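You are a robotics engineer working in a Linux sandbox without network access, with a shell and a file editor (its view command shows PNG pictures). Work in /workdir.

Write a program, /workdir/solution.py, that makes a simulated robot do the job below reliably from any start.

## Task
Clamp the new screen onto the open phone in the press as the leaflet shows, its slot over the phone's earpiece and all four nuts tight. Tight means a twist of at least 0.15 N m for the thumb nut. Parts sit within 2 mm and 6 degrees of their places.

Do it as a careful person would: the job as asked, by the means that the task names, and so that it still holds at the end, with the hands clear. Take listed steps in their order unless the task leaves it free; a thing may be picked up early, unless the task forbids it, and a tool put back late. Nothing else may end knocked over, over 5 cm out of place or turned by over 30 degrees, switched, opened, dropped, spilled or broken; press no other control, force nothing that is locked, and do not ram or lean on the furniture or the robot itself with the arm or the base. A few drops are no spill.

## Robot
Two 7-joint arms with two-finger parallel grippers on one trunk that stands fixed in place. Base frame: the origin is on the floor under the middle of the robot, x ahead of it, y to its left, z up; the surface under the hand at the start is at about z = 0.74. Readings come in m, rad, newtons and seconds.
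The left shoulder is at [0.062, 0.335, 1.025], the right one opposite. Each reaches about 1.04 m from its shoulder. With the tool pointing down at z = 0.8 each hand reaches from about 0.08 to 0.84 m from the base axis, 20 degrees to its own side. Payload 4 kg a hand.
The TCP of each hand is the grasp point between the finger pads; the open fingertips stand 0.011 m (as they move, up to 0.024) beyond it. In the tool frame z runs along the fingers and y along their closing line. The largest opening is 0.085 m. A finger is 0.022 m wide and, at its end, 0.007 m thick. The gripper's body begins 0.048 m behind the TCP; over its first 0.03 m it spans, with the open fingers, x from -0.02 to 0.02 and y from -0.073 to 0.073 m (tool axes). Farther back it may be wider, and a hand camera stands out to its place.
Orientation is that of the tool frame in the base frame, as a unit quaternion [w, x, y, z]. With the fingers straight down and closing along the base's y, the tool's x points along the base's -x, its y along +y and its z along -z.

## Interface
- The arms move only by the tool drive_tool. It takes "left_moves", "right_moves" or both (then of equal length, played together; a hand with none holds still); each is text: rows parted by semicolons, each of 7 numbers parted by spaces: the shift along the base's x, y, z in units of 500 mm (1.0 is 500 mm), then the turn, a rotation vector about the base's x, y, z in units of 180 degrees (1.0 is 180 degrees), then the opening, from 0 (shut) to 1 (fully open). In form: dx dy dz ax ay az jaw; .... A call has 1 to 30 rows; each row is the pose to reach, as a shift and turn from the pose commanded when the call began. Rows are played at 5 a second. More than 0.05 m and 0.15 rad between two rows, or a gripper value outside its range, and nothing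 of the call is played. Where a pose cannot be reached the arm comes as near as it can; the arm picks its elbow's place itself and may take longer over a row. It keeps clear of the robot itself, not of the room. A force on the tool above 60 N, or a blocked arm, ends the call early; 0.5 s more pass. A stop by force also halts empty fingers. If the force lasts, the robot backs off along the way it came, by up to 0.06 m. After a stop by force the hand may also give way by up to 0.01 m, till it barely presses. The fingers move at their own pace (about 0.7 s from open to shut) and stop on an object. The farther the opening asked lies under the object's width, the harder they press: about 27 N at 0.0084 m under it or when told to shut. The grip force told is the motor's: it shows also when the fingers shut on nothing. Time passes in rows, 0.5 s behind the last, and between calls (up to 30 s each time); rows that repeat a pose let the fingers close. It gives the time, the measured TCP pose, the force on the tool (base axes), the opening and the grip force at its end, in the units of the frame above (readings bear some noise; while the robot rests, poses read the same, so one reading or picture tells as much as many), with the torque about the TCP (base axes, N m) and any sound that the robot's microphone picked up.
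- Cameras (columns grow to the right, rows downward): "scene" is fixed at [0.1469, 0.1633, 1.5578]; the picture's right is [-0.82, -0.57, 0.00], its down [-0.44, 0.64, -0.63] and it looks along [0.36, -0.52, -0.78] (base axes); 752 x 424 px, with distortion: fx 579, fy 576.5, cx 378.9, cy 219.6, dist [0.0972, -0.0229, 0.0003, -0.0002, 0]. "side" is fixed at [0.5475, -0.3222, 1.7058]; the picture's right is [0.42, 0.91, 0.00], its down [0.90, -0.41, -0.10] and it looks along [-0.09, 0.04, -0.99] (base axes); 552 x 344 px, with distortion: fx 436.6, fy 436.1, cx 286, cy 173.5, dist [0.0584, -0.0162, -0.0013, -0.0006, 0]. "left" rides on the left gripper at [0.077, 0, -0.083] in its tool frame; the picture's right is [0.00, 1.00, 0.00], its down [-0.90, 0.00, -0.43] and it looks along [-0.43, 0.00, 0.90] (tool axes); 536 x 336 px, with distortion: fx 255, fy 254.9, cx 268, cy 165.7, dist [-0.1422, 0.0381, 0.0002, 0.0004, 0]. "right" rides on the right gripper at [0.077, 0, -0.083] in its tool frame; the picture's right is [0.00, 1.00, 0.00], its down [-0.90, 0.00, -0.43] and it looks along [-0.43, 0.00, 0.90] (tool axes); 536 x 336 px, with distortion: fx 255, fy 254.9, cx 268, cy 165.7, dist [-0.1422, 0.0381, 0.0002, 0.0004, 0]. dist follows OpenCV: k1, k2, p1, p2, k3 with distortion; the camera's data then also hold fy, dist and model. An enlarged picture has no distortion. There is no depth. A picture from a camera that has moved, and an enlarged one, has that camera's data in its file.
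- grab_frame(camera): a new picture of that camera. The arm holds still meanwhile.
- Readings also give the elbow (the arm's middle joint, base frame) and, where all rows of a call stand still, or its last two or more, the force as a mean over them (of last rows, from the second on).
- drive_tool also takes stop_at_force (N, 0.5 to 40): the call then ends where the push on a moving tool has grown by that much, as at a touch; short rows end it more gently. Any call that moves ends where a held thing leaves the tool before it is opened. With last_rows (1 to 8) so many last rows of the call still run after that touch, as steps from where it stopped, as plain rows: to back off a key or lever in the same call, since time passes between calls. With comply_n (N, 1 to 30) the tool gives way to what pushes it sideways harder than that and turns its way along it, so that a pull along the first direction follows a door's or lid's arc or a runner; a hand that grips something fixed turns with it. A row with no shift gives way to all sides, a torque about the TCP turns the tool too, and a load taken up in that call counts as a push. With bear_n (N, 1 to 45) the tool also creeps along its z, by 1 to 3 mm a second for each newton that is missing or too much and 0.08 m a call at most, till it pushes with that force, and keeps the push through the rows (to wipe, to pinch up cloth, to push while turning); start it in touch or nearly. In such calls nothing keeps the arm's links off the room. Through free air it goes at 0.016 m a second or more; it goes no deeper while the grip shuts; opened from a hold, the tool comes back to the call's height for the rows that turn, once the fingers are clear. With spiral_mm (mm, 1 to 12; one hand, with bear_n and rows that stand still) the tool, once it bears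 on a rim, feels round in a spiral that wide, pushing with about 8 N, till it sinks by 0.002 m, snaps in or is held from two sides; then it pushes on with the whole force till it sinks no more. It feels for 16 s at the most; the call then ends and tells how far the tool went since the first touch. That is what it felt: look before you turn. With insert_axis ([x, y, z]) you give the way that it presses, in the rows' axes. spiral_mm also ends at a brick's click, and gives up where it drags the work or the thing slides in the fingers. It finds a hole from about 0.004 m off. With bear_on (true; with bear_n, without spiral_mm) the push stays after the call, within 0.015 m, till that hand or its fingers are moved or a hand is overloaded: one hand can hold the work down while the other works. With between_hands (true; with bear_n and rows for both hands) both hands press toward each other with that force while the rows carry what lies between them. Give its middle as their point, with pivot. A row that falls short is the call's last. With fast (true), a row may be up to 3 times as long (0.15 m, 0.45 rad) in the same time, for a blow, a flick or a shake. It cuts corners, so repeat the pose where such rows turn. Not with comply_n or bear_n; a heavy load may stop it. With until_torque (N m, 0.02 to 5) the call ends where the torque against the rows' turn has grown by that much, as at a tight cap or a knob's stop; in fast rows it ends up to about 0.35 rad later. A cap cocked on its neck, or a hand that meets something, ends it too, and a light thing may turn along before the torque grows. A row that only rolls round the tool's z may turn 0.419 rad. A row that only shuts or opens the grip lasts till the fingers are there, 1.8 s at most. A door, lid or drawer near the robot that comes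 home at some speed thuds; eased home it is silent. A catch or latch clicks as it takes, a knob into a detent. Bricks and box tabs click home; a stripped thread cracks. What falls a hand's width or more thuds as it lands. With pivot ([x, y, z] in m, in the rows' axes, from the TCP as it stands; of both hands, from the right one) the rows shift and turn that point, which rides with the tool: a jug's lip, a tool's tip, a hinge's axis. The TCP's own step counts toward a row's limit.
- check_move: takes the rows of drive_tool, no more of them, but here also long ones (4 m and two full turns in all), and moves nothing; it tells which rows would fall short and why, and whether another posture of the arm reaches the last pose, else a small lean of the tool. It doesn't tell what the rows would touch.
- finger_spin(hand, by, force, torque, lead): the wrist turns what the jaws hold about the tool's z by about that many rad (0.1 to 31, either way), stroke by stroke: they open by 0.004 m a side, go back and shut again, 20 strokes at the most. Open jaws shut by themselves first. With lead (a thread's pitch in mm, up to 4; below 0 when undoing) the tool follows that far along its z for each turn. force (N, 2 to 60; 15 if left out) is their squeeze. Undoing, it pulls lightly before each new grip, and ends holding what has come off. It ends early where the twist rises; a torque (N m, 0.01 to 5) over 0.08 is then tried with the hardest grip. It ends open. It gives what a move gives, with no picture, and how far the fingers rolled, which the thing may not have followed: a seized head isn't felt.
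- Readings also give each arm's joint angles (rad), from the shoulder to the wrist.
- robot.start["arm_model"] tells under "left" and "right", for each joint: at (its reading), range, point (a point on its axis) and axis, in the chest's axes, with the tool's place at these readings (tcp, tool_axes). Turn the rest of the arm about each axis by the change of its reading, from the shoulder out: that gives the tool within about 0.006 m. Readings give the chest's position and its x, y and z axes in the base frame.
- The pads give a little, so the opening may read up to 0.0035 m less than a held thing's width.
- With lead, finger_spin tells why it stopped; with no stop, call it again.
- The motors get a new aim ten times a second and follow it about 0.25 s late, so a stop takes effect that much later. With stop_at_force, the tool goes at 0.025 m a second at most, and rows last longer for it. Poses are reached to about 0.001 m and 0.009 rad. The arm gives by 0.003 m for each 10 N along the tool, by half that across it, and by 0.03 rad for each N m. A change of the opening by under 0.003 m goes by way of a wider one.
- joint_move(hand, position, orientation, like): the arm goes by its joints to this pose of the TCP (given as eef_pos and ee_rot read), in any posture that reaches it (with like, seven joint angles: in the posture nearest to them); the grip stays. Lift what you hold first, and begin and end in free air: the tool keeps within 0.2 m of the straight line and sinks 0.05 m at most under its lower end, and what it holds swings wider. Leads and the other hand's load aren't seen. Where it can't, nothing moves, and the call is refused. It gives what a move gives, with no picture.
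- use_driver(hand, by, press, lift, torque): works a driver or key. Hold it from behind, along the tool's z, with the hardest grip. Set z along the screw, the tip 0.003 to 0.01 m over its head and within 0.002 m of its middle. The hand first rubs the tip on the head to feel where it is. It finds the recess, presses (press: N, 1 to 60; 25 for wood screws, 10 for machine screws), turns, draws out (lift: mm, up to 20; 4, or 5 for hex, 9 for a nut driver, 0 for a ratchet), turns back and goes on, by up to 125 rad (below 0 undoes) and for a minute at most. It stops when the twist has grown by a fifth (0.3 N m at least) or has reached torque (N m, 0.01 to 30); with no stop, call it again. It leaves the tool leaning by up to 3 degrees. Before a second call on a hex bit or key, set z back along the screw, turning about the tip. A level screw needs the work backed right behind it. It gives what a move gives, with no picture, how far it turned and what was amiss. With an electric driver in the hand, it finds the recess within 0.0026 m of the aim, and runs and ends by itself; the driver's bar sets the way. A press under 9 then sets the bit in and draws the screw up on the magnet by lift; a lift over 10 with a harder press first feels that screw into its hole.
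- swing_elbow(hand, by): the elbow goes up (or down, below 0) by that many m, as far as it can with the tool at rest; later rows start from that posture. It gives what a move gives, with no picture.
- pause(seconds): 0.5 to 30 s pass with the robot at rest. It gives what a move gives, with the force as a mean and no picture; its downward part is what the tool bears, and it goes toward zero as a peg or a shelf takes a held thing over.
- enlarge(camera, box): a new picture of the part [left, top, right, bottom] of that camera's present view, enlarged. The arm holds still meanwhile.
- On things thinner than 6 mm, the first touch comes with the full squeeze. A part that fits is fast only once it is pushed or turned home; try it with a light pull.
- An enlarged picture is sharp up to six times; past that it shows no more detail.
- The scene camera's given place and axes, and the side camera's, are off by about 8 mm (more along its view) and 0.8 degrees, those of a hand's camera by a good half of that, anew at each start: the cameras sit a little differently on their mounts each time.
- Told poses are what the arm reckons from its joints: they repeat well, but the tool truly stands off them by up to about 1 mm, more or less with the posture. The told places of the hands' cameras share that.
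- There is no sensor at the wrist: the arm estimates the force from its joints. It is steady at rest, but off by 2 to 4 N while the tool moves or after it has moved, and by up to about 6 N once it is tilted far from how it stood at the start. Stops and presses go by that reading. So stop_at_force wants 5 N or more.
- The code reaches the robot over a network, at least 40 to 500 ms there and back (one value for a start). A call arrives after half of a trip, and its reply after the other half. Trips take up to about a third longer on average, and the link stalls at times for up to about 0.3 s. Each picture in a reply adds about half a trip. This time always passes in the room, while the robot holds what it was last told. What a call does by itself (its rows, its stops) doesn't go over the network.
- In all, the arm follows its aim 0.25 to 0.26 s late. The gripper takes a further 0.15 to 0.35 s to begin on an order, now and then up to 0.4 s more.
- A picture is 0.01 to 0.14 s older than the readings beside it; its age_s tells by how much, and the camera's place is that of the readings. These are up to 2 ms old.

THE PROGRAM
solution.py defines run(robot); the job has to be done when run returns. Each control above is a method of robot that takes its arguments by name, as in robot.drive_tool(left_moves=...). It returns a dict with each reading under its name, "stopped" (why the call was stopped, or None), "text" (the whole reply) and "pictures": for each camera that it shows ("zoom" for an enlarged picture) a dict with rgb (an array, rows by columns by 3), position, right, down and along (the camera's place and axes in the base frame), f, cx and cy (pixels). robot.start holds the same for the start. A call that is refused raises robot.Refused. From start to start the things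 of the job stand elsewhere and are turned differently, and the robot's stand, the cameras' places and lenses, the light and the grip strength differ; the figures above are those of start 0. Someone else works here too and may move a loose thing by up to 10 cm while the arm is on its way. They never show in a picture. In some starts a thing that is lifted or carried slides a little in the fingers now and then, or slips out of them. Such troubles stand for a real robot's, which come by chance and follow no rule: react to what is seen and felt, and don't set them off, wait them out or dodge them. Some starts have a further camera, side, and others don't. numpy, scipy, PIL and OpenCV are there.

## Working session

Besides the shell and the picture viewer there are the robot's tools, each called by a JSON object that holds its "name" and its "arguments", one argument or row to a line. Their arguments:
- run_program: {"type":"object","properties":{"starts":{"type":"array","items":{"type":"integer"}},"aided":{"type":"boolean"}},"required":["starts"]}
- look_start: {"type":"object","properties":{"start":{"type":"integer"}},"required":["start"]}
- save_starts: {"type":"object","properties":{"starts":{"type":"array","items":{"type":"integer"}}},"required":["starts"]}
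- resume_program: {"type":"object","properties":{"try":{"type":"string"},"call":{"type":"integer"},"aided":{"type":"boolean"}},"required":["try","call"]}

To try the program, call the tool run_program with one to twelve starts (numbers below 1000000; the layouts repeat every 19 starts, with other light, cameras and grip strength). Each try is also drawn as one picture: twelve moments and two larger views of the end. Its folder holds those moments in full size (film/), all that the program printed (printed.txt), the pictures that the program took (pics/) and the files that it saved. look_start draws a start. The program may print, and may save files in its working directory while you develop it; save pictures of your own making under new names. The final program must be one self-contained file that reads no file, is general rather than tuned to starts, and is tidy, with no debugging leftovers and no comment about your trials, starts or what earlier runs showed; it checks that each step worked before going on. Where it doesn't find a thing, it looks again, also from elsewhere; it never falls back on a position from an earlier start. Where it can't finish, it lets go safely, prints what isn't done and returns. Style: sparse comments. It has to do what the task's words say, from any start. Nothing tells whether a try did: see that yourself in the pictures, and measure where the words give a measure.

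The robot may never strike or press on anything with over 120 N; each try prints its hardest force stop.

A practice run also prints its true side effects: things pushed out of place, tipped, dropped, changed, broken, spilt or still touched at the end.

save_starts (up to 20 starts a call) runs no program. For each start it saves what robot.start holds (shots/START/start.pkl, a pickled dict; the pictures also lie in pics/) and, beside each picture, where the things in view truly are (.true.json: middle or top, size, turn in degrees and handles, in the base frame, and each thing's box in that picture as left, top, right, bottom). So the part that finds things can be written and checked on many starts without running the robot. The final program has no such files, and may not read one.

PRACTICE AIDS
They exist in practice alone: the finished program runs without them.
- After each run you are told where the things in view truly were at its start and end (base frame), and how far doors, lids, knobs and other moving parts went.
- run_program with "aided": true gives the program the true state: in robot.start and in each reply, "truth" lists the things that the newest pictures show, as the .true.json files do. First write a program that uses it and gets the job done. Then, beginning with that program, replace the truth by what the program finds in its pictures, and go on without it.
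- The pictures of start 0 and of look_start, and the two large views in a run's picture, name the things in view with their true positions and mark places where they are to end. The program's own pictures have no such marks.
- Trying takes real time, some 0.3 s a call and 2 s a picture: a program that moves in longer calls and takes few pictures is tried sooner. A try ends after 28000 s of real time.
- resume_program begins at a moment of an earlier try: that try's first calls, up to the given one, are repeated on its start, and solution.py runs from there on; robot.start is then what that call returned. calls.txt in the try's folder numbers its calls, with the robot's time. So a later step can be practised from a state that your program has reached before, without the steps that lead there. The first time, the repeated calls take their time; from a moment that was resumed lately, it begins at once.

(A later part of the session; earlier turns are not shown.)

{"name": "run_program", "arguments": {
  "starts": [0,1,2,3,4,5,6,7,8,10,11,12]
}}

```text
start 0: the program ran to its end; ended at 70 s after 24 calls; force stops 0; side effects: none; picture: runs/015_start0/film.png
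truly, at the start (base frame, m): press pad middle [0.434, -0.419, 0.755], turned -84.0 degrees; open phone middle [0.4, -0.197, 0.746], turned 175.0 degrees; new screen middle [0.586, -0.409, 0.754], turned -88.0 degrees; pressure bar middle [0.536, -0.162, 0.748], turned 175.0 degrees; pressure bar middle [0.653, -0.153, 0.748], turned 97.0 degrees; thumb nut middle [0.627, -0.038, 0.749], turned 94.0 degrees; thumb nut middle [0.603, -0.099, 0.749], turned 172.0 degrees; thumb nut middle [0.441, -0.293, 0.749], turned -13.0 degrees; thumb nut middle [0.526, -0.025, 0.749], turned -78.0 degrees; yellow usb plug middle [0.607, 0.053, 0.744], turned -90.0 degrees; yellow patch lead middle [0.488, 0.075, 0.742]; yellow barrel plug middle [0.608, 0.097, 0.745], turned -90.0 degrees; white usb plug middle [0.607, 0.161, 0.744], turned -90.0 degrees; white patch lead middle [0.489, 0.183, 0.742]; white usb-c plug middle [0.608, 0.205, 0.743], turned -90.0 degrees; long parts mat middle [0.51, -0.414, 0.747], turned -86.0 degrees
truly, at the end (base frame, m): press pad middle [0.434, -0.419, 0.755], turned -84.0 degrees; open phone middle [0.4, -0.197, 0.746], turned 175.0 degrees; new screen middle [0.586, -0.409, 0.754], turned -88.0 degrees; pressure bar middle [0.536, -0.162, 0.748], turned 175.0 degrees; pressure bar middle [0.653, -0.153, 0.748], turned 97.0 degrees; thumb nut middle [0.627, -0.038, 0.749], turned 94.0 degrees; thumb nut middle [0.603, -0.099, 0.749], turned 172.0 degrees; thumb nut middle [0.441, -0.293, 0.749], turned -13.0 degrees; thumb nut middle [0.526, -0.025, 0.749], turned -78.0 degrees; yellow usb plug middle [0.607, 0.053, 0.744], turned -90.0 degrees; leaflet middle [0.789, -0.235, 0.875], turned -90.0 degrees; yellow barrel plug middle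 [0.608, 0.097, 0.745], turned -90.0 degrees; yellow patch lead middle [0.488, 0.075, 0.742]; white usb plug middle [0.607, 0.161, 0.744], turned -90.0 degrees; white patch lead middle [0.489, 0.183, 0.742]; white usb-c plug middle [0.608, 0.205, 0.743], turned -90.0 degrees
right (568.0 -254.0 754.0 | 0.0 0.0 0.0)
press view 0.85 0.98 (570.2 -257.3 751.6 | -0.2 -0.1 -0.3)
press view 0.79 0.95 (568.8 -256.6 751.0 | -0.4 -0.2 -0.3)
press view 0.8 0.9 (569.0 -254.3 751.1 | -0.2 0.4 -0.3)
press view 0.7 0.96 (571.3 -254.7 750.9 | 0.3 0.1 -0.2)
press 0.95 (570.0 -255.6 753.7 | -0.0 -0.0 -0.4) mount (1.7 1.7 -2.7 | 0.4 -0.1 0.1)
True (586.8 -296.3 947.8 | -179.9 0.0 -0.3) [ 0.234  0.6    0.298  1.363 -0.182  1.204  0.075] 61.3
True (466.7 -294.8 948.2 | -179.9 -0.1 -0.3) [ 0.305  0.34   0.298  1.791 -0.117  1.026  0.031] 64.0
True (467.9 -94.9 947.6 | -179.9 0.0 -0.3) [ 0.696  0.473  0.267  1.58  -0.136  1.107 -0.401] 66.9
True (588.2 -96.1 947.2 | -179.9 0.2 -0.3) [ 0.539  0.717  0.255  1.14  -0.176  1.306 -0.304] 69.6

start 1: the program ran to its end; ended at 51 s after 23 calls; force stops 0; side effects: none; picture: runs/015_start1/film.png
truly, at the start (base frame, m): press pad middle [0.488, -0.517, 0.755], turned -90.0 degrees; open phone middle [0.502, -0.102, 0.746], turned -91.0 degrees; new screen middle [0.639, -0.523, 0.754], turned -94.0 degrees; pressure bar middle [0.631, -0.256, 0.748], turned -163.0 degrees; pressure bar middle [0.676, -0.133, 0.748], turned 52.0 degrees; thumb nut middle [0.447, -0.349, 0.749], turned 107.0 degrees; thumb nut middle [0.457, -0.21, 0.749], turned 56.0 degrees; thumb nut middle [0.529, -0.363, 0.749], turned 68.0 degrees; thumb nut middle [0.473, -0.263, 0.749], turned -151.0 degrees; yellow patch lead middle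 [0.538, -0.025, 0.742]; white patch lead middle [0.539, 0.083, 0.742]; blue patch lead middle [0.538, 0.191, 0.743]; yellow barrel plug middle [0.658, -0.003, 0.745], turned -90.0 degrees; long parts mat middle [0.563, -0.52, 0.747], turned -92.0 degrees; yellow usb plug middle [0.657, -0.047, 0.744], turned -90.0 degrees; white usb plug middle [0.657, 0.061, 0.744], turned -90.0 degrees
truly, at the end (base frame, m): press pad middle [0.488, -0.517, 0.755], turned -90.0 degrees; open phone middle [0.502, -0.102, 0.746], turned -91.0 degrees; new screen middle [0.639, -0.523, 0.754], turned -94.0 degrees; pressure bar middle [0.631, -0.256, 0.748], turned -163.0 degrees; pressure bar middle [0.676, -0.133, 0.748], turned 52.0 degrees; thumb nut middle [0.447, -0.349, 0.749], turned 107.0 degrees; thumb nut middle [0.457, -0.21, 0.749], turned 56.0 degrees; thumb nut middle [0.529, -0.363, 0.749], turned 68.0 degrees; thumb nut middle [0.473, -0.263, 0.749], turned -151.0 degrees; yellow usb plug middle [0.657, -0.047, 0.744], turned -90.0 degrees; leaflet middle [0.846, -0.328, 0.875], turned -90.0 degrees; yellow barrel plug middle [0.658, -0.003, 0.745], turned -90.0 degrees; yellow patch lead middle [0.538, -0.025, 0.742]; white usb plug middle [0.657, 0.061, 0.744], turned -90.0 degrees; white patch lead middle [0.539, 0.083, 0.742]; white usb-c plug middle [0.658, 0.105, 0.743], turned -90.0 degrees
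right (616.0 -365.0 754.0 | 0.0 0.0 0.0)
press view 0.86 0.97 (616.4 -352.8 755.3 | 0.7 0.1 0.2)
press view 0.76 0.93 (615.6 -356.0 754.9 | 0.6 0.2 0.1)
press view 0.79 0.91 (619.9 -358.8 754.9 | -0.2 0.6 0.1)
press view 0.78 0.95 (622.3 -354.5 754.7 | -0.4 -0.1 0.1)
press 0.94 (619.0 -355.4 753.6 | 0.0 0.0 -0.3) mount (-2.2 2.1 1.6 | 0.5 -0.4 0.3)
True (634.9 -395.7 947.6 | -180.0 -0.1 -0.5) [ 0.035  0.721  0.309  1.14  -0.211  1.309  0.248] 43.8
True (514.3 -394.8 947.9 | -180.0 -0.1 -0.5) [ 0.068  0.449  0.312  1.625 -0.154  1.091  0.278] 46.1
True (515.8 -194.6 948.0 | 179.9 -0.1 -0.5) [ 0.471  0.483  0.281  1.564 -0.141  1.115 -0.168] 48.5
True (635.3 -195.8 947.4 | -180.0 0.0 -0.5) [ 0.363  0.752  0.293  1.077 -0.204  1.339 -0.106] 50.8

start 2: the program ran to its end; ended at 50 s after 23 calls; force stops 0; side effects: none; picture: runs/015_start2/film.png
truly, at the start (base frame, m): press pad middle [0.341, -0.507, 0.755], turned -89.0 degrees; open phone middle [0.388, -0.193, 0.746], turned 89.0 degrees; new screen middle [0.493, -0.51, 0.754], turned -93.0 degrees; pressure bar middle [0.488, -0.174, 0.748], turned -78.0 degrees; pressure bar middle [0.547, -0.167, 0.748], turned -85.0 degrees; thumb nut middle [0.281, -0.291, 0.749], turned -113.0 degrees; thumb nut middle [0.315, -0.115, 0.749], turned 46.0 degrees; thumb nut middle [0.339, -0.276, 0.749], turned 36.0 degrees; thumb nut middle [0.324, -0.366, 0.749], turned 36.0 degrees; long parts mat middle [0.417, -0.509, 0.747], turned -91.0 degrees; yellow barrel plug middle [0.508, -0.003, 0.745], turned -90.0 degrees; yellow usb plug middle [0.507, -0.047, 0.744], turned -90.0 degrees; white usb plug middle [0.507, 0.061, 0.744], turned -90.0 degrees; white usb-c plug middle [0.508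, 0.105, 0.743], turned -90.0 degrees; yellow patch lead middle [0.388, -0.025, 0.742]; white patch lead middle [0.389, 0.083, 0.742]
truly, at the end (base frame, m): press pad middle [0.341, -0.507, 0.755], turned -89.0 degrees; open phone middle [0.388, -0.193, 0.746], turned 89.0 degrees; new screen middle [0.493, -0.51, 0.754], turned -93.0 degrees; pressure bar middle [0.488, -0.174, 0.748], turned -78.0 degrees; pressure bar middle [0.547, -0.167, 0.748], turned -85.0 degrees; thumb nut middle [0.281, -0.291, 0.749], turned -113.0 degrees; thumb nut middle [0.315, -0.115, 0.749], turned 46.0 degrees; thumb nut middle [0.339, -0.276, 0.749], turned 36.0 degrees; thumb nut middle [0.324, -0.366, 0.749], turned 36.0 degrees; yellow usb plug middle [0.507, -0.047, 0.744], turned -90.0 degrees; leaflet middle [0.689, -0.335, 0.875], turned -90.0 degrees; yellow barrel plug middle [0.508, -0.003, 0.745], turned -90.0 degrees; yellow patch lead middle [0.388, -0.025, 0.742]; white usb plug middle [0.507, 0.061, 0.744], turned -90.0 degrees; white patch lead middle [0.389, 0.083, 0.742]; white usb-c plug middle [0.508, 0.105, 0.743], turned -90.0 degrees
right (463.0 -362.0 754.0 | 0.0 0.0 0.0)
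press view 0.87 0.97 (461.2 -348.7 763.2 | 0.8 0.7 0.1)
press view 0.66 0.93 (460.9 -356.5 762.8 | 0.1 0.9 0.1)
press view 0.69 0.7 (471.9 -363.8 763.0 | -1.0 0.0 0.1)
press view 0.71 0.94 (478.7 -351.9 763.1 | -0.1 -0.8 0.1)
press 0.95 (469.8 -354.7 753.5 | -0.0 0.0 -0.9) mount (-5.6 -1.3 9.9 | -0.0 -1.1 0.5)
True (485.5 -394.7 948.1 | 179.9 -0.1 -0.9) [ 0.056  0.387  0.288  1.719 -0.122  1.051  0.257] 43.4
True (365.0 -392.5 947.6 | 179.9 -0.2 -0.9) [ 0.059  0.131  0.297  2.073 -0.045  0.941  0.246] 45.3
True (368.0 -191.9 947.6 | 179.8 -0.0 -0.9) [ 0.641  0.19   0.258  1.998 -0.056  0.96  -0.37 ] 48.0
True (488.1 -194.8 946.4 | 179.8 0.1 -0.9) [ 0.515  0.433  0.302  1.655 -0.14   1.079 -0.188] 49.8

start 3: the program ran to its end; ended at 47 s after 23 calls; force stops 0; side effects: none; picture: runs/015_start3/film.png
truly, at the start (base frame, m): press pad middle [0.454, -0.503, 0.755], turned -91.0 degrees; open phone middle [0.506, -0.221, 0.746], turned -82.0 degrees; new screen middle [0.605, -0.512, 0.754], turned -95.0 degrees; pressure bar middle [0.464, -0.111, 0.748], turned 145.0 degrees; pressure bar middle [0.625, -0.144, 0.748], turned -97.0 degrees; thumb nut middle [0.441, -0.369, 0.749], turned 29.0 degrees; thumb nut middle [0.467, -0.309, 0.749], turned -109.0 degrees; thumb nut middle [0.431, -0.415, 0.749], turned -89.0 degrees; thumb nut middle [0.384, -0.137, 0.749], turned -110.0 degrees; long parts mat middle [0.53, -0.508, 0.747], turned -93.0 degrees; yellow patch lead middle [0.488, -0.025, 0.742]; white patch lead middle [0.489, 0.083, 0.742]; yellow usb plug middle [0.607, -0.047, 0.744], turned -90.0 degrees; yellow barrel plug middle [0.608, -0.003, 0.745], turned -90.0 degrees; white usb plug middle [0.607, 0.061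, 0.744], turned -90.0 degrees; blue patch lead middle [0.488, 0.191, 0.743]
truly, at the end (base frame, m): press pad middle [0.454, -0.503, 0.755], turned -91.0 degrees; open phone middle [0.506, -0.221, 0.746], turned -82.0 degrees; new screen middle [0.605, -0.512, 0.754], turned -95.0 degrees; pressure bar middle [0.464, -0.111, 0.748], turned 145.0 degrees; pressure bar middle [0.625, -0.144, 0.748], turned -97.0 degrees; thumb nut middle [0.441, -0.369, 0.749], turned 29.0 degrees; thumb nut middle [0.467, -0.309, 0.749], turned -109.0 degrees; thumb nut middle [0.431, -0.415, 0.749], turned -89.0 degrees; thumb nut middle [0.384, -0.137, 0.749], turned -110.0 degrees; leaflet middle [0.791, -0.293, 0.875], turned -89.0 degrees; yellow usb plug middle [0.607, -0.047, 0.744], turned -90.0 degrees; yellow barrel plug middle [0.608, -0.003, 0.745], turned -90.0 degrees; yellow patch lead middle [0.488, -0.025, 0.742]; white usb plug middle [0.607, 0.061, 0.744], turned -90.0 degrees; white patch lead middle [0.489, 0.083, 0.742]; white usb-c plug middle [0.608, 0.105, 0.743], turned -90.0 degrees
right (571.0 -362.0 754.0 | 0.0 0.0 0.0)
press view 0.67 0.97 (569.7 -346.9 743.4 | 0.2 0.3 0.2)
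press view 0.42 0.92 (563.4 -349.5 742.8 | 0.1 -0.2 0.1)
press view 0.49 0.98 (564.3 -362.4 742.9 | 0.4 0.1 0.0)
press view 0.44 0.93 (577.4 -361.2 742.4 | 0.0 0.4 0.1)
press 0.95 (570.1 -355.5 753.6 | 0.0 0.0 -0.7) mount (-7.0 0.2 -12.2 | 0.1 -0.2 0.8)
True (586.3 -396.4 948.7 | -179.9 -0.3 -0.8) [ 0.054  0.604  0.316  1.356 -0.192  1.206  0.262] 40.9
True (465.5 -394.2 948.4 | -180.0 -0.3 -0.8) [ 0.052  0.344  0.284  1.784 -0.112  1.025  0.26 ] 42.8
True (469.2 -193.8 948.0 | -180.0 -0.2 -0.8) [ 0.511  0.386  0.265  1.717 -0.112  1.049 -0.222] 45.0
True (589.0 -195.8 947.9 | 180.0 0.1 -0.7) [ 0.386  0.639  0.255  1.285 -0.159  1.237 -0.141] 47.0

start 4: the program crashed; ended at 10 s after 2 calls; force stops 0; side effects: none; picture: runs/015_start4/film.png
truly, at the start (base frame, m): press pad middle [0.544, -0.41, 0.755], turned -92.0 degrees; open phone middle [0.591, -0.063, 0.746], turned 44.0 degrees; new screen middle [0.696, -0.42, 0.754], turned -96.0 degrees; pressure bar middle [0.69, -0.051, 0.748], turned 79.0 degrees; pressure bar middle [0.757, -0.13, 0.748], turned -96.0 degrees; thumb nut middle [0.548, -0.161, 0.749], turned -164.0 degrees; thumb nut middle [0.591, -0.182, 0.749], turned 96.0 degrees; thumb nut middle [0.528, -0.259, 0.749], turned -44.0 degrees; thumb nut middle [0.499, -0.308, 0.749], turned -69.0 degrees; yellow patch lead middle [0.588, 0.075, 0.742]; white patch lead middle [0.589, 0.183, 0.742]; yellow usb plug middle [0.707, 0.053, 0.744], turned -90.0 degrees; yellow barrel plug middle [0.708, 0.097, 0.745], turned -90.0 degrees
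truly, at the end (base frame, m): press pad middle [0.544, -0.41, 0.755], turned -92.0 degrees; open phone middle [0.591, -0.063, 0.746], turned 44.0 degrees; new screen middle [0.696, -0.42, 0.754], turned -96.0 degrees; pressure bar middle [0.69, -0.051, 0.748], turned 79.0 degrees; pressure bar middle [0.757, -0.13, 0.748], turned -96.0 degrees; thumb nut middle [0.548, -0.161, 0.749], turned -164.0 degrees; thumb nut middle [0.591, -0.182, 0.749], turned 96.0 degrees; thumb nut middle [0.528, -0.259, 0.749], turned -44.0 degrees; thumb nut middle [0.499, -0.308, 0.749], turned -69.0 degrees
right (643.0 -236.0 754.0 | 0.0 0.0 0.0)
Traceback (most recent call last):
  File "solution.py", line 724, in run
    calibrate(arm, bench)
    ~~~~~~~~~^^^^^^^^^^^^
  File "solution.py", line 675, in calibrate
    raise Trouble("the arm is blocked on its way to the press")
<run_path>.Trouble: the arm is blocked on its way to the press

start 5: the program crashed; ended at 8 s after 1 calls; force stops 0; side effects: none; picture: runs/015_start5/film.png
truly, at the start (base frame, m): press pad middle [0.541, -0.419, 0.755], turned -84.0 degrees; open phone middle [0.567, -0.105, 0.746], turned 177.0 degrees; new screen middle [0.693, -0.408, 0.754], turned -88.0 degrees; pressure bar middle [0.657, -0.137, 0.748], turned -116.0 degrees; pressure bar middle [0.748, -0.118, 0.748], turned -104.0 degrees; thumb nut middle [0.49, -0.308, 0.749], turned 168.0 degrees; thumb nut middle [0.494, -0.176, 0.749], turned 166.0 degrees; thumb nut middle [0.608, 0.022, 0.747], turned -73.0 degrees; thumb nut middle [0.735, 0.009, 0.748], turned -143.0 degrees; blue patch lead middle [0.588, 0.291, 0.743]; focus bracket middle [0.61, 0.794, 0.764], turned -84.0 degrees; blue network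 plug middle [0.709, 0.313, 0.745], turned -90.0 degrees; long parts mat middle [0.617, -0.413, 0.747], turned -86.0 degrees; blue network plug middle [0.709, 0.269, 0.745], turned -90.0 degrees; white patch lead middle [0.589, 0.183, 0.742]
truly, at the end (base frame, m): press pad middle [0.541, -0.419, 0.755], turned -84.0 degrees; open phone middle [0.567, -0.105, 0.746], turned 177.0 degrees; new screen middle [0.693, -0.408, 0.754], turned -88.0 degrees; pressure bar middle [0.657, -0.137, 0.748], turned -116.0 degrees; pressure bar middle [0.748, -0.118, 0.748], turned -104.0 degrees; thumb nut middle [0.49, -0.308, 0.749], turned 168.0 degrees; thumb nut middle [0.494, -0.176, 0.749], turned 166.0 degrees; thumb nut middle [0.608, 0.022, 0.747], turned -73.0 degrees; thumb nut middle [0.735, 0.009, 0.748], turned -143.0 degrees; blue patch lead middle [0.588, 0.291, 0.743]; focus bracket middle [0.61, 0.794, 0.764], turned -84.0 degrees; blue network plug middle [0.709, 0.313, 0.745], turned -90.0 degrees; long parts mat middle [0.617, -0.413, 0.747], turned -86.0 degrees; blue network plug middle [0.709, 0.269, 0.745], turned -90.0 degrees; white patch lead middle [0.589, 0.183, 0.742]
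right (664.0 -254.0 754.0 | 0.0 0.0 0.0)
Traceback (most recent call last):
  File "solution.py", line 724, in run
    calibrate(arm, bench)
    ~~~~~~~~~^^^^^^^^^^^^
  File "solution.py", line 675, in calibrate
    raise Trouble("the arm is blocked on its way to the press")
<run_path>.Trouble: the arm is blocked on its way to the press

start 6: the program ran to its end; ended at 70 s after 24 calls; force stops 0; side effects: none; picture: runs/015_start6/film.png
truly, at the start (base frame, m): press pad middle [0.534, -0.368, 0.755], turned -88.0 degrees; open phone middle [0.544, -0.085, 0.746], turned 11.0 degrees; new screen middle [0.686, -0.368, 0.754], turned -92.0 degrees; pressure bar middle [0.655, -0.132, 0.748], turned 114.0 degrees; pressure bar middle [0.739, -0.134, 0.748], turned 103.0 degrees; thumb nut middle [0.577, -0.249, 0.749], turned -163.0 degrees; thumb nut middle [0.524, -0.223, 0.749], turned 107.0 degrees; thumb nut middle [0.477, -0.184, 0.748], turned -163.0 degrees; thumb nut middle [0.724, -0.007, 0.749], turned 132.0 degrees; long parts mat middle [0.61, -0.368, 0.747], turned -90.0 degrees; yellow patch lead middle [0.588, 0.075, 0.742]; white patch lead middle [0.589, 0.183, 0.742]; yellow usb plug middle [0.707, 0.053, 0.744], turned -90.0 degrees; yellow barrel plug middle [0.708, 0.097, 0.745], turned -90.0 degrees; white usb plug middle [0.707, 0.161, 0.744], turned -90.0 degrees; white usb-c plug middle [0.708, 0.205, 0.743], turned -90.0 degrees
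truly, at the end (base frame, m): press pad middle [0.534, -0.368, 0.755], turned -88.0 degrees; open phone middle [0.544, -0.085, 0.746], turned 11.0 degrees; new screen middle [0.686, -0.368, 0.754], turned -92.0 degrees; pressure bar middle [0.655, -0.132, 0.748], turned 114.0 degrees; pressure bar middle [0.739, -0.134, 0.748], turned 103.0 degrees; thumb nut middle [0.577, -0.249, 0.749], turned -163.0 degrees; thumb nut middle [0.524, -0.223, 0.749], turned 107.0 degrees; thumb nut middle [0.477, -0.184, 0.748], turned -163.0 degrees; thumb nut middle [0.724, -0.007, 0.749], turned 132.0 degrees; yellow usb plug middle [0.707, 0.053, 0.744], turned -90.0 degrees; leaflet middle [0.889, -0.235, 0.875], turned -90.0 degrees; yellow barrel plug middle [0.708, 0.097, 0.745], turned -90.0 degrees; yellow patch lead middle [0.588, 0.075, 0.742]; white usb plug middle [0.707, 0.161, 0.744], turned -90.0 degrees; long parts mat middle [0.61, -0.368, 0.747], turned -90.0 degrees; white patch lead middle [0.589, 0.183, 0.742]
right (670.0 -263.0 754.0 | 0.0 0.0 0.0)
press view 0.72 0.96 (667.8 -254.0 753.3 | 0.3 0.3 -0.5)
press view 0.71 0.93 (669.9 -252.2 752.8 | 0.1 0.1 -0.5)
press view 0.65 0.9 (674.3 -254.1 752.7 | 0.3 -0.1 -0.5)
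press view 0.65 0.95 (672.0 -258.7 752.9 | 0.1 -0.4 -0.5)
press 0.93 (671.1 -255.3 754.1 | 0.0 -0.0 -0.2) mount (0.1 3.4 0.2 | -0.1 0.2 -0.2)
True (687.8 -296.1 948.2 | -180.0 0.0 -0.5) [ 0.168  0.859  0.307  0.864 -0.234  1.445  0.059] 61.6
True (567.6 -295.5 948.5 | -180.0 -0.1 -0.5) [ 0.253  0.557  0.309  1.44  -0.175  1.171  0.073] 64.3
True (568.5 -95.4 948.1 | 179.9 0.1 -0.3) [ 0.571  0.674  0.267  1.222 -0.173  1.269 -0.314] 66.6
True (688.8 -96.2 948.1 | 179.9 0.1 -0.3) [ 0.414  1.012  0.251  0.532 -0.213  1.613 -0.293] 69.6

start 7: the program ran to its end; ended at 72 s after 24 calls; force stops 0; side effects: none; picture: runs/015_start7/film.png
truly, at the start (base frame, m): press pad middle [0.493, -0.413, 0.755], turned -89.0 degrees; open phone middle [0.512, -0.139, 0.746], turned -85.0 degrees; new screen middle [0.645, -0.415, 0.754], turned -93.0 degrees; pressure bar middle [0.622, -0.1, 0.748], turned -78.0 degrees; pressure bar middle [0.69, -0.086, 0.748], turned -91.0 degrees; thumb nut middle [0.466, -0.254, 0.749], turned 82.0 degrees; thumb nut middle [0.515, -0.243, 0.749], turned 7.0 degrees; thumb nut middle [0.486, -0.328, 0.749], turned -121.0 degrees; thumb nut middle [0.515, 0.005, 0.748], turned 60.0 degrees; long parts mat middle [0.569, -0.414, 0.747], turned -91.0 degrees; yellow patch lead middle [0.538, 0.075, 0.742]; white patch lead middle [0.539, 0.183, 0.742]
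truly, at the end (base frame, m): press pad middle [0.493, -0.413, 0.755], turned -89.0 degrees; open phone middle [0.512, -0.139, 0.746], turned -85.0 degrees; new screen middle [0.645, -0.415, 0.754], turned -93.0 degrees; pressure bar middle [0.622, -0.1, 0.748], turned -78.0 degrees; pressure bar middle [0.69, -0.086, 0.748], turned -91.0 degrees; thumb nut middle [0.466, -0.254, 0.749], turned 82.0 degrees; thumb nut middle [0.515, -0.243, 0.749], turned 7.0 degrees; thumb nut middle [0.486, -0.328, 0.749], turned -121.0 degrees; thumb nut middle [0.515, 0.005, 0.748], turned 60.0 degrees; yellow usb plug middle [0.657, 0.053, 0.744], turned -90.0 degrees; leaflet middle [0.839, -0.235, 0.875], turned -90.0 degrees; yellow barrel plug middle [0.658, 0.097, 0.745], turned -90.0 degrees; yellow patch lead middle [0.538, 0.075, 0.742]; white usb plug middle [0.657, 0.161, 0.744], turned -90.0 degrees; white patch lead middle [0.539, 0.183, 0.742]; white usb-c plug middle [0.658, 0.205, 0.743], turned -90.0 degrees
right (613.0 -254.0 754.0 | 0.0 0.0 0.0)
press view 0.83 0.97 (615.0 -260.9 749.1 | -0.0 0.1 -0.3)
press view 0.69 0.94 (612.9 -257.0 748.5 | -0.0 0.1 -0.4)
press view 0.64 0.91 (618.8 -249.7 748.6 | -0.2 0.0 -0.3)
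press view 0.64 0.94 (625.6 -255.8 748.2 | -0.2 0.1 -0.3)
press 0.94 (619.2 -256.2 753.9 | -0.0 0.0 0.5) mount (5.9 2.6 -4.7 | -0.1 0.2 -0.8)
True (635.4 -297.3 948.4 | 180.0 -0.1 0.5) [ 0.208  0.714  0.309  1.152 -0.208  1.302  0.093] 62.9
True (515.7 -297.6 948.8 | 179.8 0.1 0.5) [ 0.283  0.445  0.311  1.627 -0.145  1.094  0.075] 65.6
True (513.5 -97.8 948.2 | 179.7 0.2 0.5) [ 0.642  0.56   0.279  1.429 -0.155  1.178 -0.335] 68.3
True (633.8 -97.2 947.7 | 180.0 -0.2 0.5) [ 0.508  0.827  0.305  0.929 -0.225  1.408 -0.253] 71.1

start 8: the program ran to its end; ended at 63 s after 22 calls; force stops 0; side effects: none; picture: runs/015_start8/film.png
truly, at the start (base frame, m): press pad middle [0.742, 0.078, 0.755], turned -43.0 degrees; open phone middle [0.65, 0.365, 0.746], turned 140.0 degrees; new screen middle [0.85, 0.185, 0.754], turned -47.0 degrees; pressure bar middle [0.55, 0.428, 0.748], turned 79.0 degrees; pressure bar middle [0.565, 0.187, 0.748], turned -59.0 degrees; thumb nut middle [0.458, 0.362, 0.749], turned 34.0 degrees; thumb nut middle [0.544, 0.308, 0.749], turned 125.0 degrees; thumb nut middle [0.739, 0.202, 0.749], turned -165.0 degrees; thumb nut middle [0.498, 0.268, 0.749], turned 145.0 degrees; yellow patch lead middle [0.433, 0.469, 0.742]; yellow usb plug middle [0.534, 0.538, 0.744], turned -45.0 degrees; yellow barrel plug middle [0.503, 0.569, 0.745], turned -45.0 degrees; white usb plug middle [0.457, 0.614, 0.744], turned -45.0 degrees; white patch lead middle [0.357, 0.546, 0.742]; white usb-c plug middle [0.426, 0.645, 0.743], turned -45.0 degrees; blue network plug middle [0.382, 0.692, 0.745], turned -45.0 degrees
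truly, at the end (base frame, m): press pad middle [0.742, 0.078, 0.755], turned -43.0 degrees; open phone middle [0.65, 0.365, 0.746], turned 140.0 degrees; new screen middle [0.85, 0.185, 0.754], turned -47.0 degrees; pressure bar middle [0.55, 0.428, 0.748], turned 79.0 degrees; pressure bar middle [0.565, 0.187, 0.748], turned -59.0 degrees; thumb nut middle [0.458, 0.362, 0.749], turned 34.0 degrees; thumb nut middle [0.544, 0.308, 0.749], turned 125.0 degrees; thumb nut middle [0.739, 0.202, 0.749], turned -165.0 degrees; thumb nut middle [0.498, 0.268, 0.749], turned 145.0 degrees; yellow usb plug middle [0.534, 0.538, 0.744], turned -45.0 degrees; leaflet middle [0.865, 0.462, 0.875], turned -45.0 degrees; yellow barrel plug middle [0.503, 0.569, 0.745], turned -45.0 degrees; yellow patch lead middle [0.433, 0.469, 0.742]; white usb plug middle [0.457, 0.614, 0.744], turned -45.0 degrees; white patch lead middle [0.357, 0.546, 0.742]; white usb-c plug middle [0.426, 0.645, 0.743], turned -45.0 degrees
left (724.0 286.0 754.0 | 0.0 0.0 45.0)
press view 0.87 0.97 (723.6 294.4 754.9 | 0.3 0.4 45.1)
press view 0.82 0.94 (723.9 292.9 755.0 | -0.1 0.6 45.1)
press view 0.8 0.94 (725.8 291.6 755.2 | -0.4 -0.3 45.1)
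press view 0.85 0.96 (727.0 294.1 755.2 | 0.1 -0.5 45.2)
press 0.93 (725.4 293.4 754.0 | -0.0 0.0 46.0) mount (-1.9 -0.6 1.1 | -0.3 0.1 -0.9)
True (745.6 279.7 948.3 | 175.2 -3.7 46.0) [ 0.159  0.946  0.298  0.686 -0.257  1.428 -0.771] 54.2
True (682.1 191.1 948.5 | 180.0 -0.4 45.9) [ 0.328  0.881  0.302  0.813 -0.229  1.466 -0.911] 56.4
True (538.8 330.5 948.2 | 180.0 -0.1 46.1) [ 0.202  0.494  0.314  1.552 -0.162  1.122 -0.654] 59.9
True (621.7 416.7 947.3 | -180.0 0.1 46.1) [ 0.003  0.698  0.311  1.185 -0.206  1.29  -0.506] 62.6

start 10: the program ran to its end; ended at 68 s after 23 calls; force stops 0; side effects: none; picture: runs/015_start10/film.png
truly, at the start (base frame, m): press pad middle [0.451, -0.471, 0.755], turned -84.0 degrees; open phone middle [0.479, -0.048, 0.746], turned 96.0 degrees; new screen middle [0.603, -0.461, 0.754], turned -88.0 degrees; pressure bar middle [0.587, -0.077, 0.748], turned -80.0 degrees; pressure bar middle [0.638, -0.189, 0.748], turned -91.0 degrees; thumb nut middle [0.529, -0.19, 0.749], turned -164.0 degrees; thumb nut middle [0.439, -0.356, 0.749], turned -10.0 degrees; thumb nut middle [0.413, -0.227, 0.749], turned -118.0 degrees; thumb nut middle [0.581, -0.168, 0.749], turned -13.0 degrees; yellow patch lead middle [0.488, 0.025, 0.742]; white patch lead middle [0.489, 0.133, 0.742]; long parts mat middle [0.527, -0.466, 0.747], turned -86.0 degrees; yellow usb plug middle [0.607, 0.003, 0.744], turned -90.0 degrees; yellow barrel plug middle [0.608, 0.047, 0.745], turned -90.0 degrees; white usb plug middle [0.607, 0.111, 0.744], turned -90.0 degrees; blue patch lead middle [0.488, 0.241, 0.743]
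truly, at the end (base frame, m): press pad middle [0.451, -0.471, 0.755], turned -84.0 degrees; open phone middle [0.479, -0.048, 0.746], turned 96.0 degrees; new screen middle [0.603, -0.461, 0.754], turned -88.0 degrees; pressure bar middle [0.587, -0.077, 0.748], turned -80.0 degrees; pressure bar middle [0.638, -0.189, 0.748], turned -91.0 degrees; thumb nut middle [0.529, -0.19, 0.749], turned -164.0 degrees; thumb nut middle [0.439, -0.356, 0.749], turned -10.0 degrees; thumb nut middle [0.413, -0.227, 0.749], turned -118.0 degrees; thumb nut middle [0.581, -0.168, 0.749], turned -13.0 degrees; yellow usb plug middle [0.607, 0.003, 0.744], turned -90.0 degrees; leaflet middle [0.789, -0.285, 0.875], turned -90.0 degrees; yellow barrel plug middle [0.608, 0.047, 0.745], turned -90.0 degrees; yellow patch lead middle [0.488, 0.025, 0.742]; white usb plug middle [0.607, 0.111, 0.744], turned -90.0 degrees; white patch lead middle [0.489, 0.133, 0.742]; white usb-c plug middle [0.608, 0.155, 0.743], turned -90.0 degrees
right (571.0 -305.0 754.0 | 0.0 0.0 0.0)
press view 0.89 0.98 (570.4 -305.4 753.2 | 0.3 -0.5 -0.1)
press view 0.81 0.95 (568.5 -303.9 753.2 | -0.2 -0.6 -0.0)
press view 0.82 0.92 (570.3 -301.7 752.9 | -0.5 0.3 -0.1)
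press view 0.72 0.96 (572.8 -303.4 753.3 | 0.3 0.3 -0.1)
press 0.95 (570.7 -303.6 753.6 | 0.0 -0.1 -0.1) mount (3.3 1.3 -0.4 | 0.4 -0.4 -0.1)
True (587.5 -342.7 948.5 | -179.9 0.1 -0.1) [ 0.136  0.6    0.283  1.36  -0.171  1.208  0.159] 58.8
True (467.4 -342.4 948.0 | -179.9 -0.3 -0.3) [ 0.182  0.337  0.286  1.794 -0.112  1.021  0.141] 61.5
True (467.2 -142.1 947.5 | 180.0 -0.1 0.0) [ 0.611  0.426  0.26   1.658 -0.12   1.073 -0.316] 64.4
True (588.3 -143.3 947.3 | -180.0 0.0 -0.3) [ 0.483  0.675  0.278  1.223 -0.18   1.267 -0.216] 67.2

start 11: the program ran to its end; ended at 73 s after 25 calls; force stops 0; side effects: none; picture: runs/015_start11/film.png
truly, at the start (base frame, m): press pad middle [0.435, -0.417, 0.755], turned -88.0 degrees; open phone middle [0.462, -0.13, 0.746], turned 119.0 degrees; new screen middle [0.587, -0.417, 0.754], turned -92.0 degrees; pressure bar middle [0.597, -0.028, 0.748], turned -154.0 degrees; pressure bar middle [0.602, -0.174, 0.748], turned 175.0 degrees; thumb nut middle [0.656, -0.105, 0.749], turned 129.0 degrees; thumb nut middle [0.434, -0.269, 0.749], turned -89.0 degrees; thumb nut middle [0.379, -0.264, 0.749], turned 39.0 degrees; thumb nut middle [0.459, -0.317, 0.749], turned 100.0 degrees; yellow patch lead middle [0.488, 0.075, 0.742]; yellow usb plug middle [0.607, 0.053, 0.744], turned -90.0 degrees; yellow barrel plug middle [0.608, 0.097, 0.745], turned -90.0 degrees; long parts mat middle [0.511, -0.417, 0.747], turned -90.0 degrees; white patch lead middle [0.489, 0.183, 0.742]
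truly, at the end (base frame, m): press pad middle [0.435, -0.417, 0.755], turned -88.0 degrees; open phone middle [0.462, -0.13, 0.746], turned 119.0 degrees; new screen middle [0.587, -0.417, 0.754], turned -92.0 degrees; pressure bar middle [0.597, -0.028, 0.748], turned -154.0 degrees; pressure bar middle [0.602, -0.174, 0.748], turned 175.0 degrees; thumb nut middle [0.656, -0.105, 0.749], turned 129.0 degrees; thumb nut middle [0.434, -0.269, 0.749], turned -89.0 degrees; thumb nut middle [0.379, -0.264, 0.749], turned 39.0 degrees; thumb nut middle [0.459, -0.317, 0.749], turned 100.0 degrees; yellow usb plug middle [0.607, 0.053, 0.744], turned -90.0 degrees; leaflet middle [0.789, -0.235, 0.875], turned -90.0 degrees; yellow barrel plug middle [0.608, 0.097, 0.745], turned -90.0 degrees; yellow patch lead middle [0.488, 0.075, 0.742]; white usb plug middle [0.607, 0.161, 0.744], turned -90.0 degrees; white patch lead middle [0.489, 0.183, 0.742]; white usb-c plug middle [0.608, 0.205, 0.743], turned -90.0 degrees
right (565.0 -257.0 754.0 | 0.0 0.0 0.0)
press view 0.86 0.97 (570.2 -254.3 757.7 | -0.1 0.3 0.1)
press view 0.83 0.92 (570.3 -255.3 757.1 | -0.1 0.2 0.1)
press view 0.77 0.89 (568.9 -255.6 757.6 | 0.1 0.3 0.1)
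press view 0.71 0.94 (568.4 -254.4 757.4 | 0.3 0.2 0.1)
press 0.93 (569.3 -254.7 753.7 | 0.0 0.1 -0.4) mount (-0.1 -1.7 3.0 | 0.1 -0.2 0.5)
True (586.0 -294.5 948.0 | -180.0 -0.1 -0.5) [ 0.237  0.597  0.297  1.367 -0.178  1.201  0.066] 65.5
True (465.9 -293.0 948.1 | -180.0 -0.2 -0.5) [ 0.311  0.339  0.297  1.792 -0.113  1.023  0.021] 67.7
True (467.2 -92.9 948.7 | 179.8 -0.1 -0.3) [ 0.712  0.475  0.279  1.574 -0.136  1.112 -0.408] 70.1
True (588.2 -94.3 948.0 | 179.9 -0.0 -0.3) [ 0.548  0.719  0.265  1.136 -0.18   1.309 -0.305] 72.4

start 12: the program ran to its end; ended at 60 s after 23 calls; force stops 0; side effects: none; picture: runs/015_start12/film.png
truly, at the start (base frame, m): press pad middle [0.389, -0.383, 0.755], turned -96.0 degrees; open phone middle [0.39, -0.06, 0.746], turned -180.0 degrees; new screen middle [0.539, -0.405, 0.754], turned -100.0 degrees; pressure bar middle [0.552, -0.129, 0.748], turned -91.0 degrees; pressure bar middle [0.599, -0.083, 0.748], turned -92.0 degrees; thumb nut middle [0.487, -0.007, 0.749], turned 53.0 degrees; thumb nut middle [0.357, -0.223, 0.749], turned 14.0 degrees; thumb nut middle [0.381, -0.162, 0.749], turned -60.0 degrees; thumb nut middle [0.452, -0.154, 0.749], turned -7.0 degrees; long parts mat middle [0.464, -0.394, 0.747], turned -98.0 degrees; yellow patch lead middle [0.438, 0.075, 0.742]; yellow usb plug middle [0.557, 0.053, 0.744], turned -90.0 degrees; yellow barrel plug middle [0.558, 0.097, 0.745], turned -90.0 degrees; leaflet middle [0.739, -0.235, 0.875], turned -90.0 degrees; white usb plug middle [0.557, 0.161, 0.744], turned -90.0 degrees; white patch lead middle [0.439, 0.183, 0.742]
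truly, at the end (base frame, m): press pad middle [0.389, -0.383, 0.755], turned -96.0 degrees; open phone middle [0.39, -0.06, 0.746], turned -180.0 degrees; new screen middle [0.539, -0.405, 0.754], turned -100.0 degrees; pressure bar middle [0.552, -0.129, 0.748], turned -91.0 degrees; pressure bar middle [0.599, -0.083, 0.748], turned -92.0 degrees; thumb nut middle [0.487, -0.007, 0.749], turned 53.0 degrees; thumb nut middle [0.357, -0.223, 0.749], turned 14.0 degrees; thumb nut middle [0.381, -0.162, 0.749], turned -60.0 degrees; thumb nut middle [0.452, -0.154, 0.749], turned -7.0 degrees; yellow usb plug middle [0.557, 0.053, 0.744], turned -90.0 degrees; leaflet middle [0.739, -0.235, 0.875], turned -90.0 degrees; yellow barrel plug middle [0.558, 0.097, 0.745], turned -90.0 degrees; yellow patch lead middle [0.438, 0.075, 0.742]; white usb plug middle [0.557, 0.161, 0.744], turned -90.0 degrees; white patch lead middle [0.439, 0.183, 0.742]; white usb-c plug middle [0.558, 0.205, 0.743], turned -90.0 degrees
right (532.0 -260.0 754.0 | 0.0 0.0 0.0)
press view 0.82 0.98 (515.7 -251.7 767.9 | 0.2 0.0 0.2)
press view 0.64 0.42 (517.2 -252.1 762.4 | -2.7 0.1 0.4)
press view 0.65 0.66 (524.0 -252.7 767.7 | -0.1 -0.3 0.3)
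press view 0.53 0.65 (520.7 -258.3 767.5 | 0.1 -0.1 0.2)
press 0.94 (520.0 -254.0 753.8 | 0.0 -0.0 0.1) mount (1.0 -2.6 14.8 | -0.2 -0.2 0.1)
True (537.2 -293.3 948.7 | -179.5 -0.1 0.1) [ 0.26   0.489  0.29   1.552 -0.157  1.121  0.068] 53.6
True (416.6 -293.1 948.3 | 179.9 -0.2 0.1) [ 0.337  0.232  0.288  1.941 -0.077  0.974 -0.012] 55.5
True (416.4 -92.9 947.8 | 179.8 -0.1 0.1) [ 0.785  0.382  0.272  1.724 -0.11   1.049 -0.475] 57.7
True (536.4 -93.1 947.2 | 179.9 0.0 0.1) [ 0.611  0.609  0.264  1.344 -0.159  1.21  -0.335] 59.5
```

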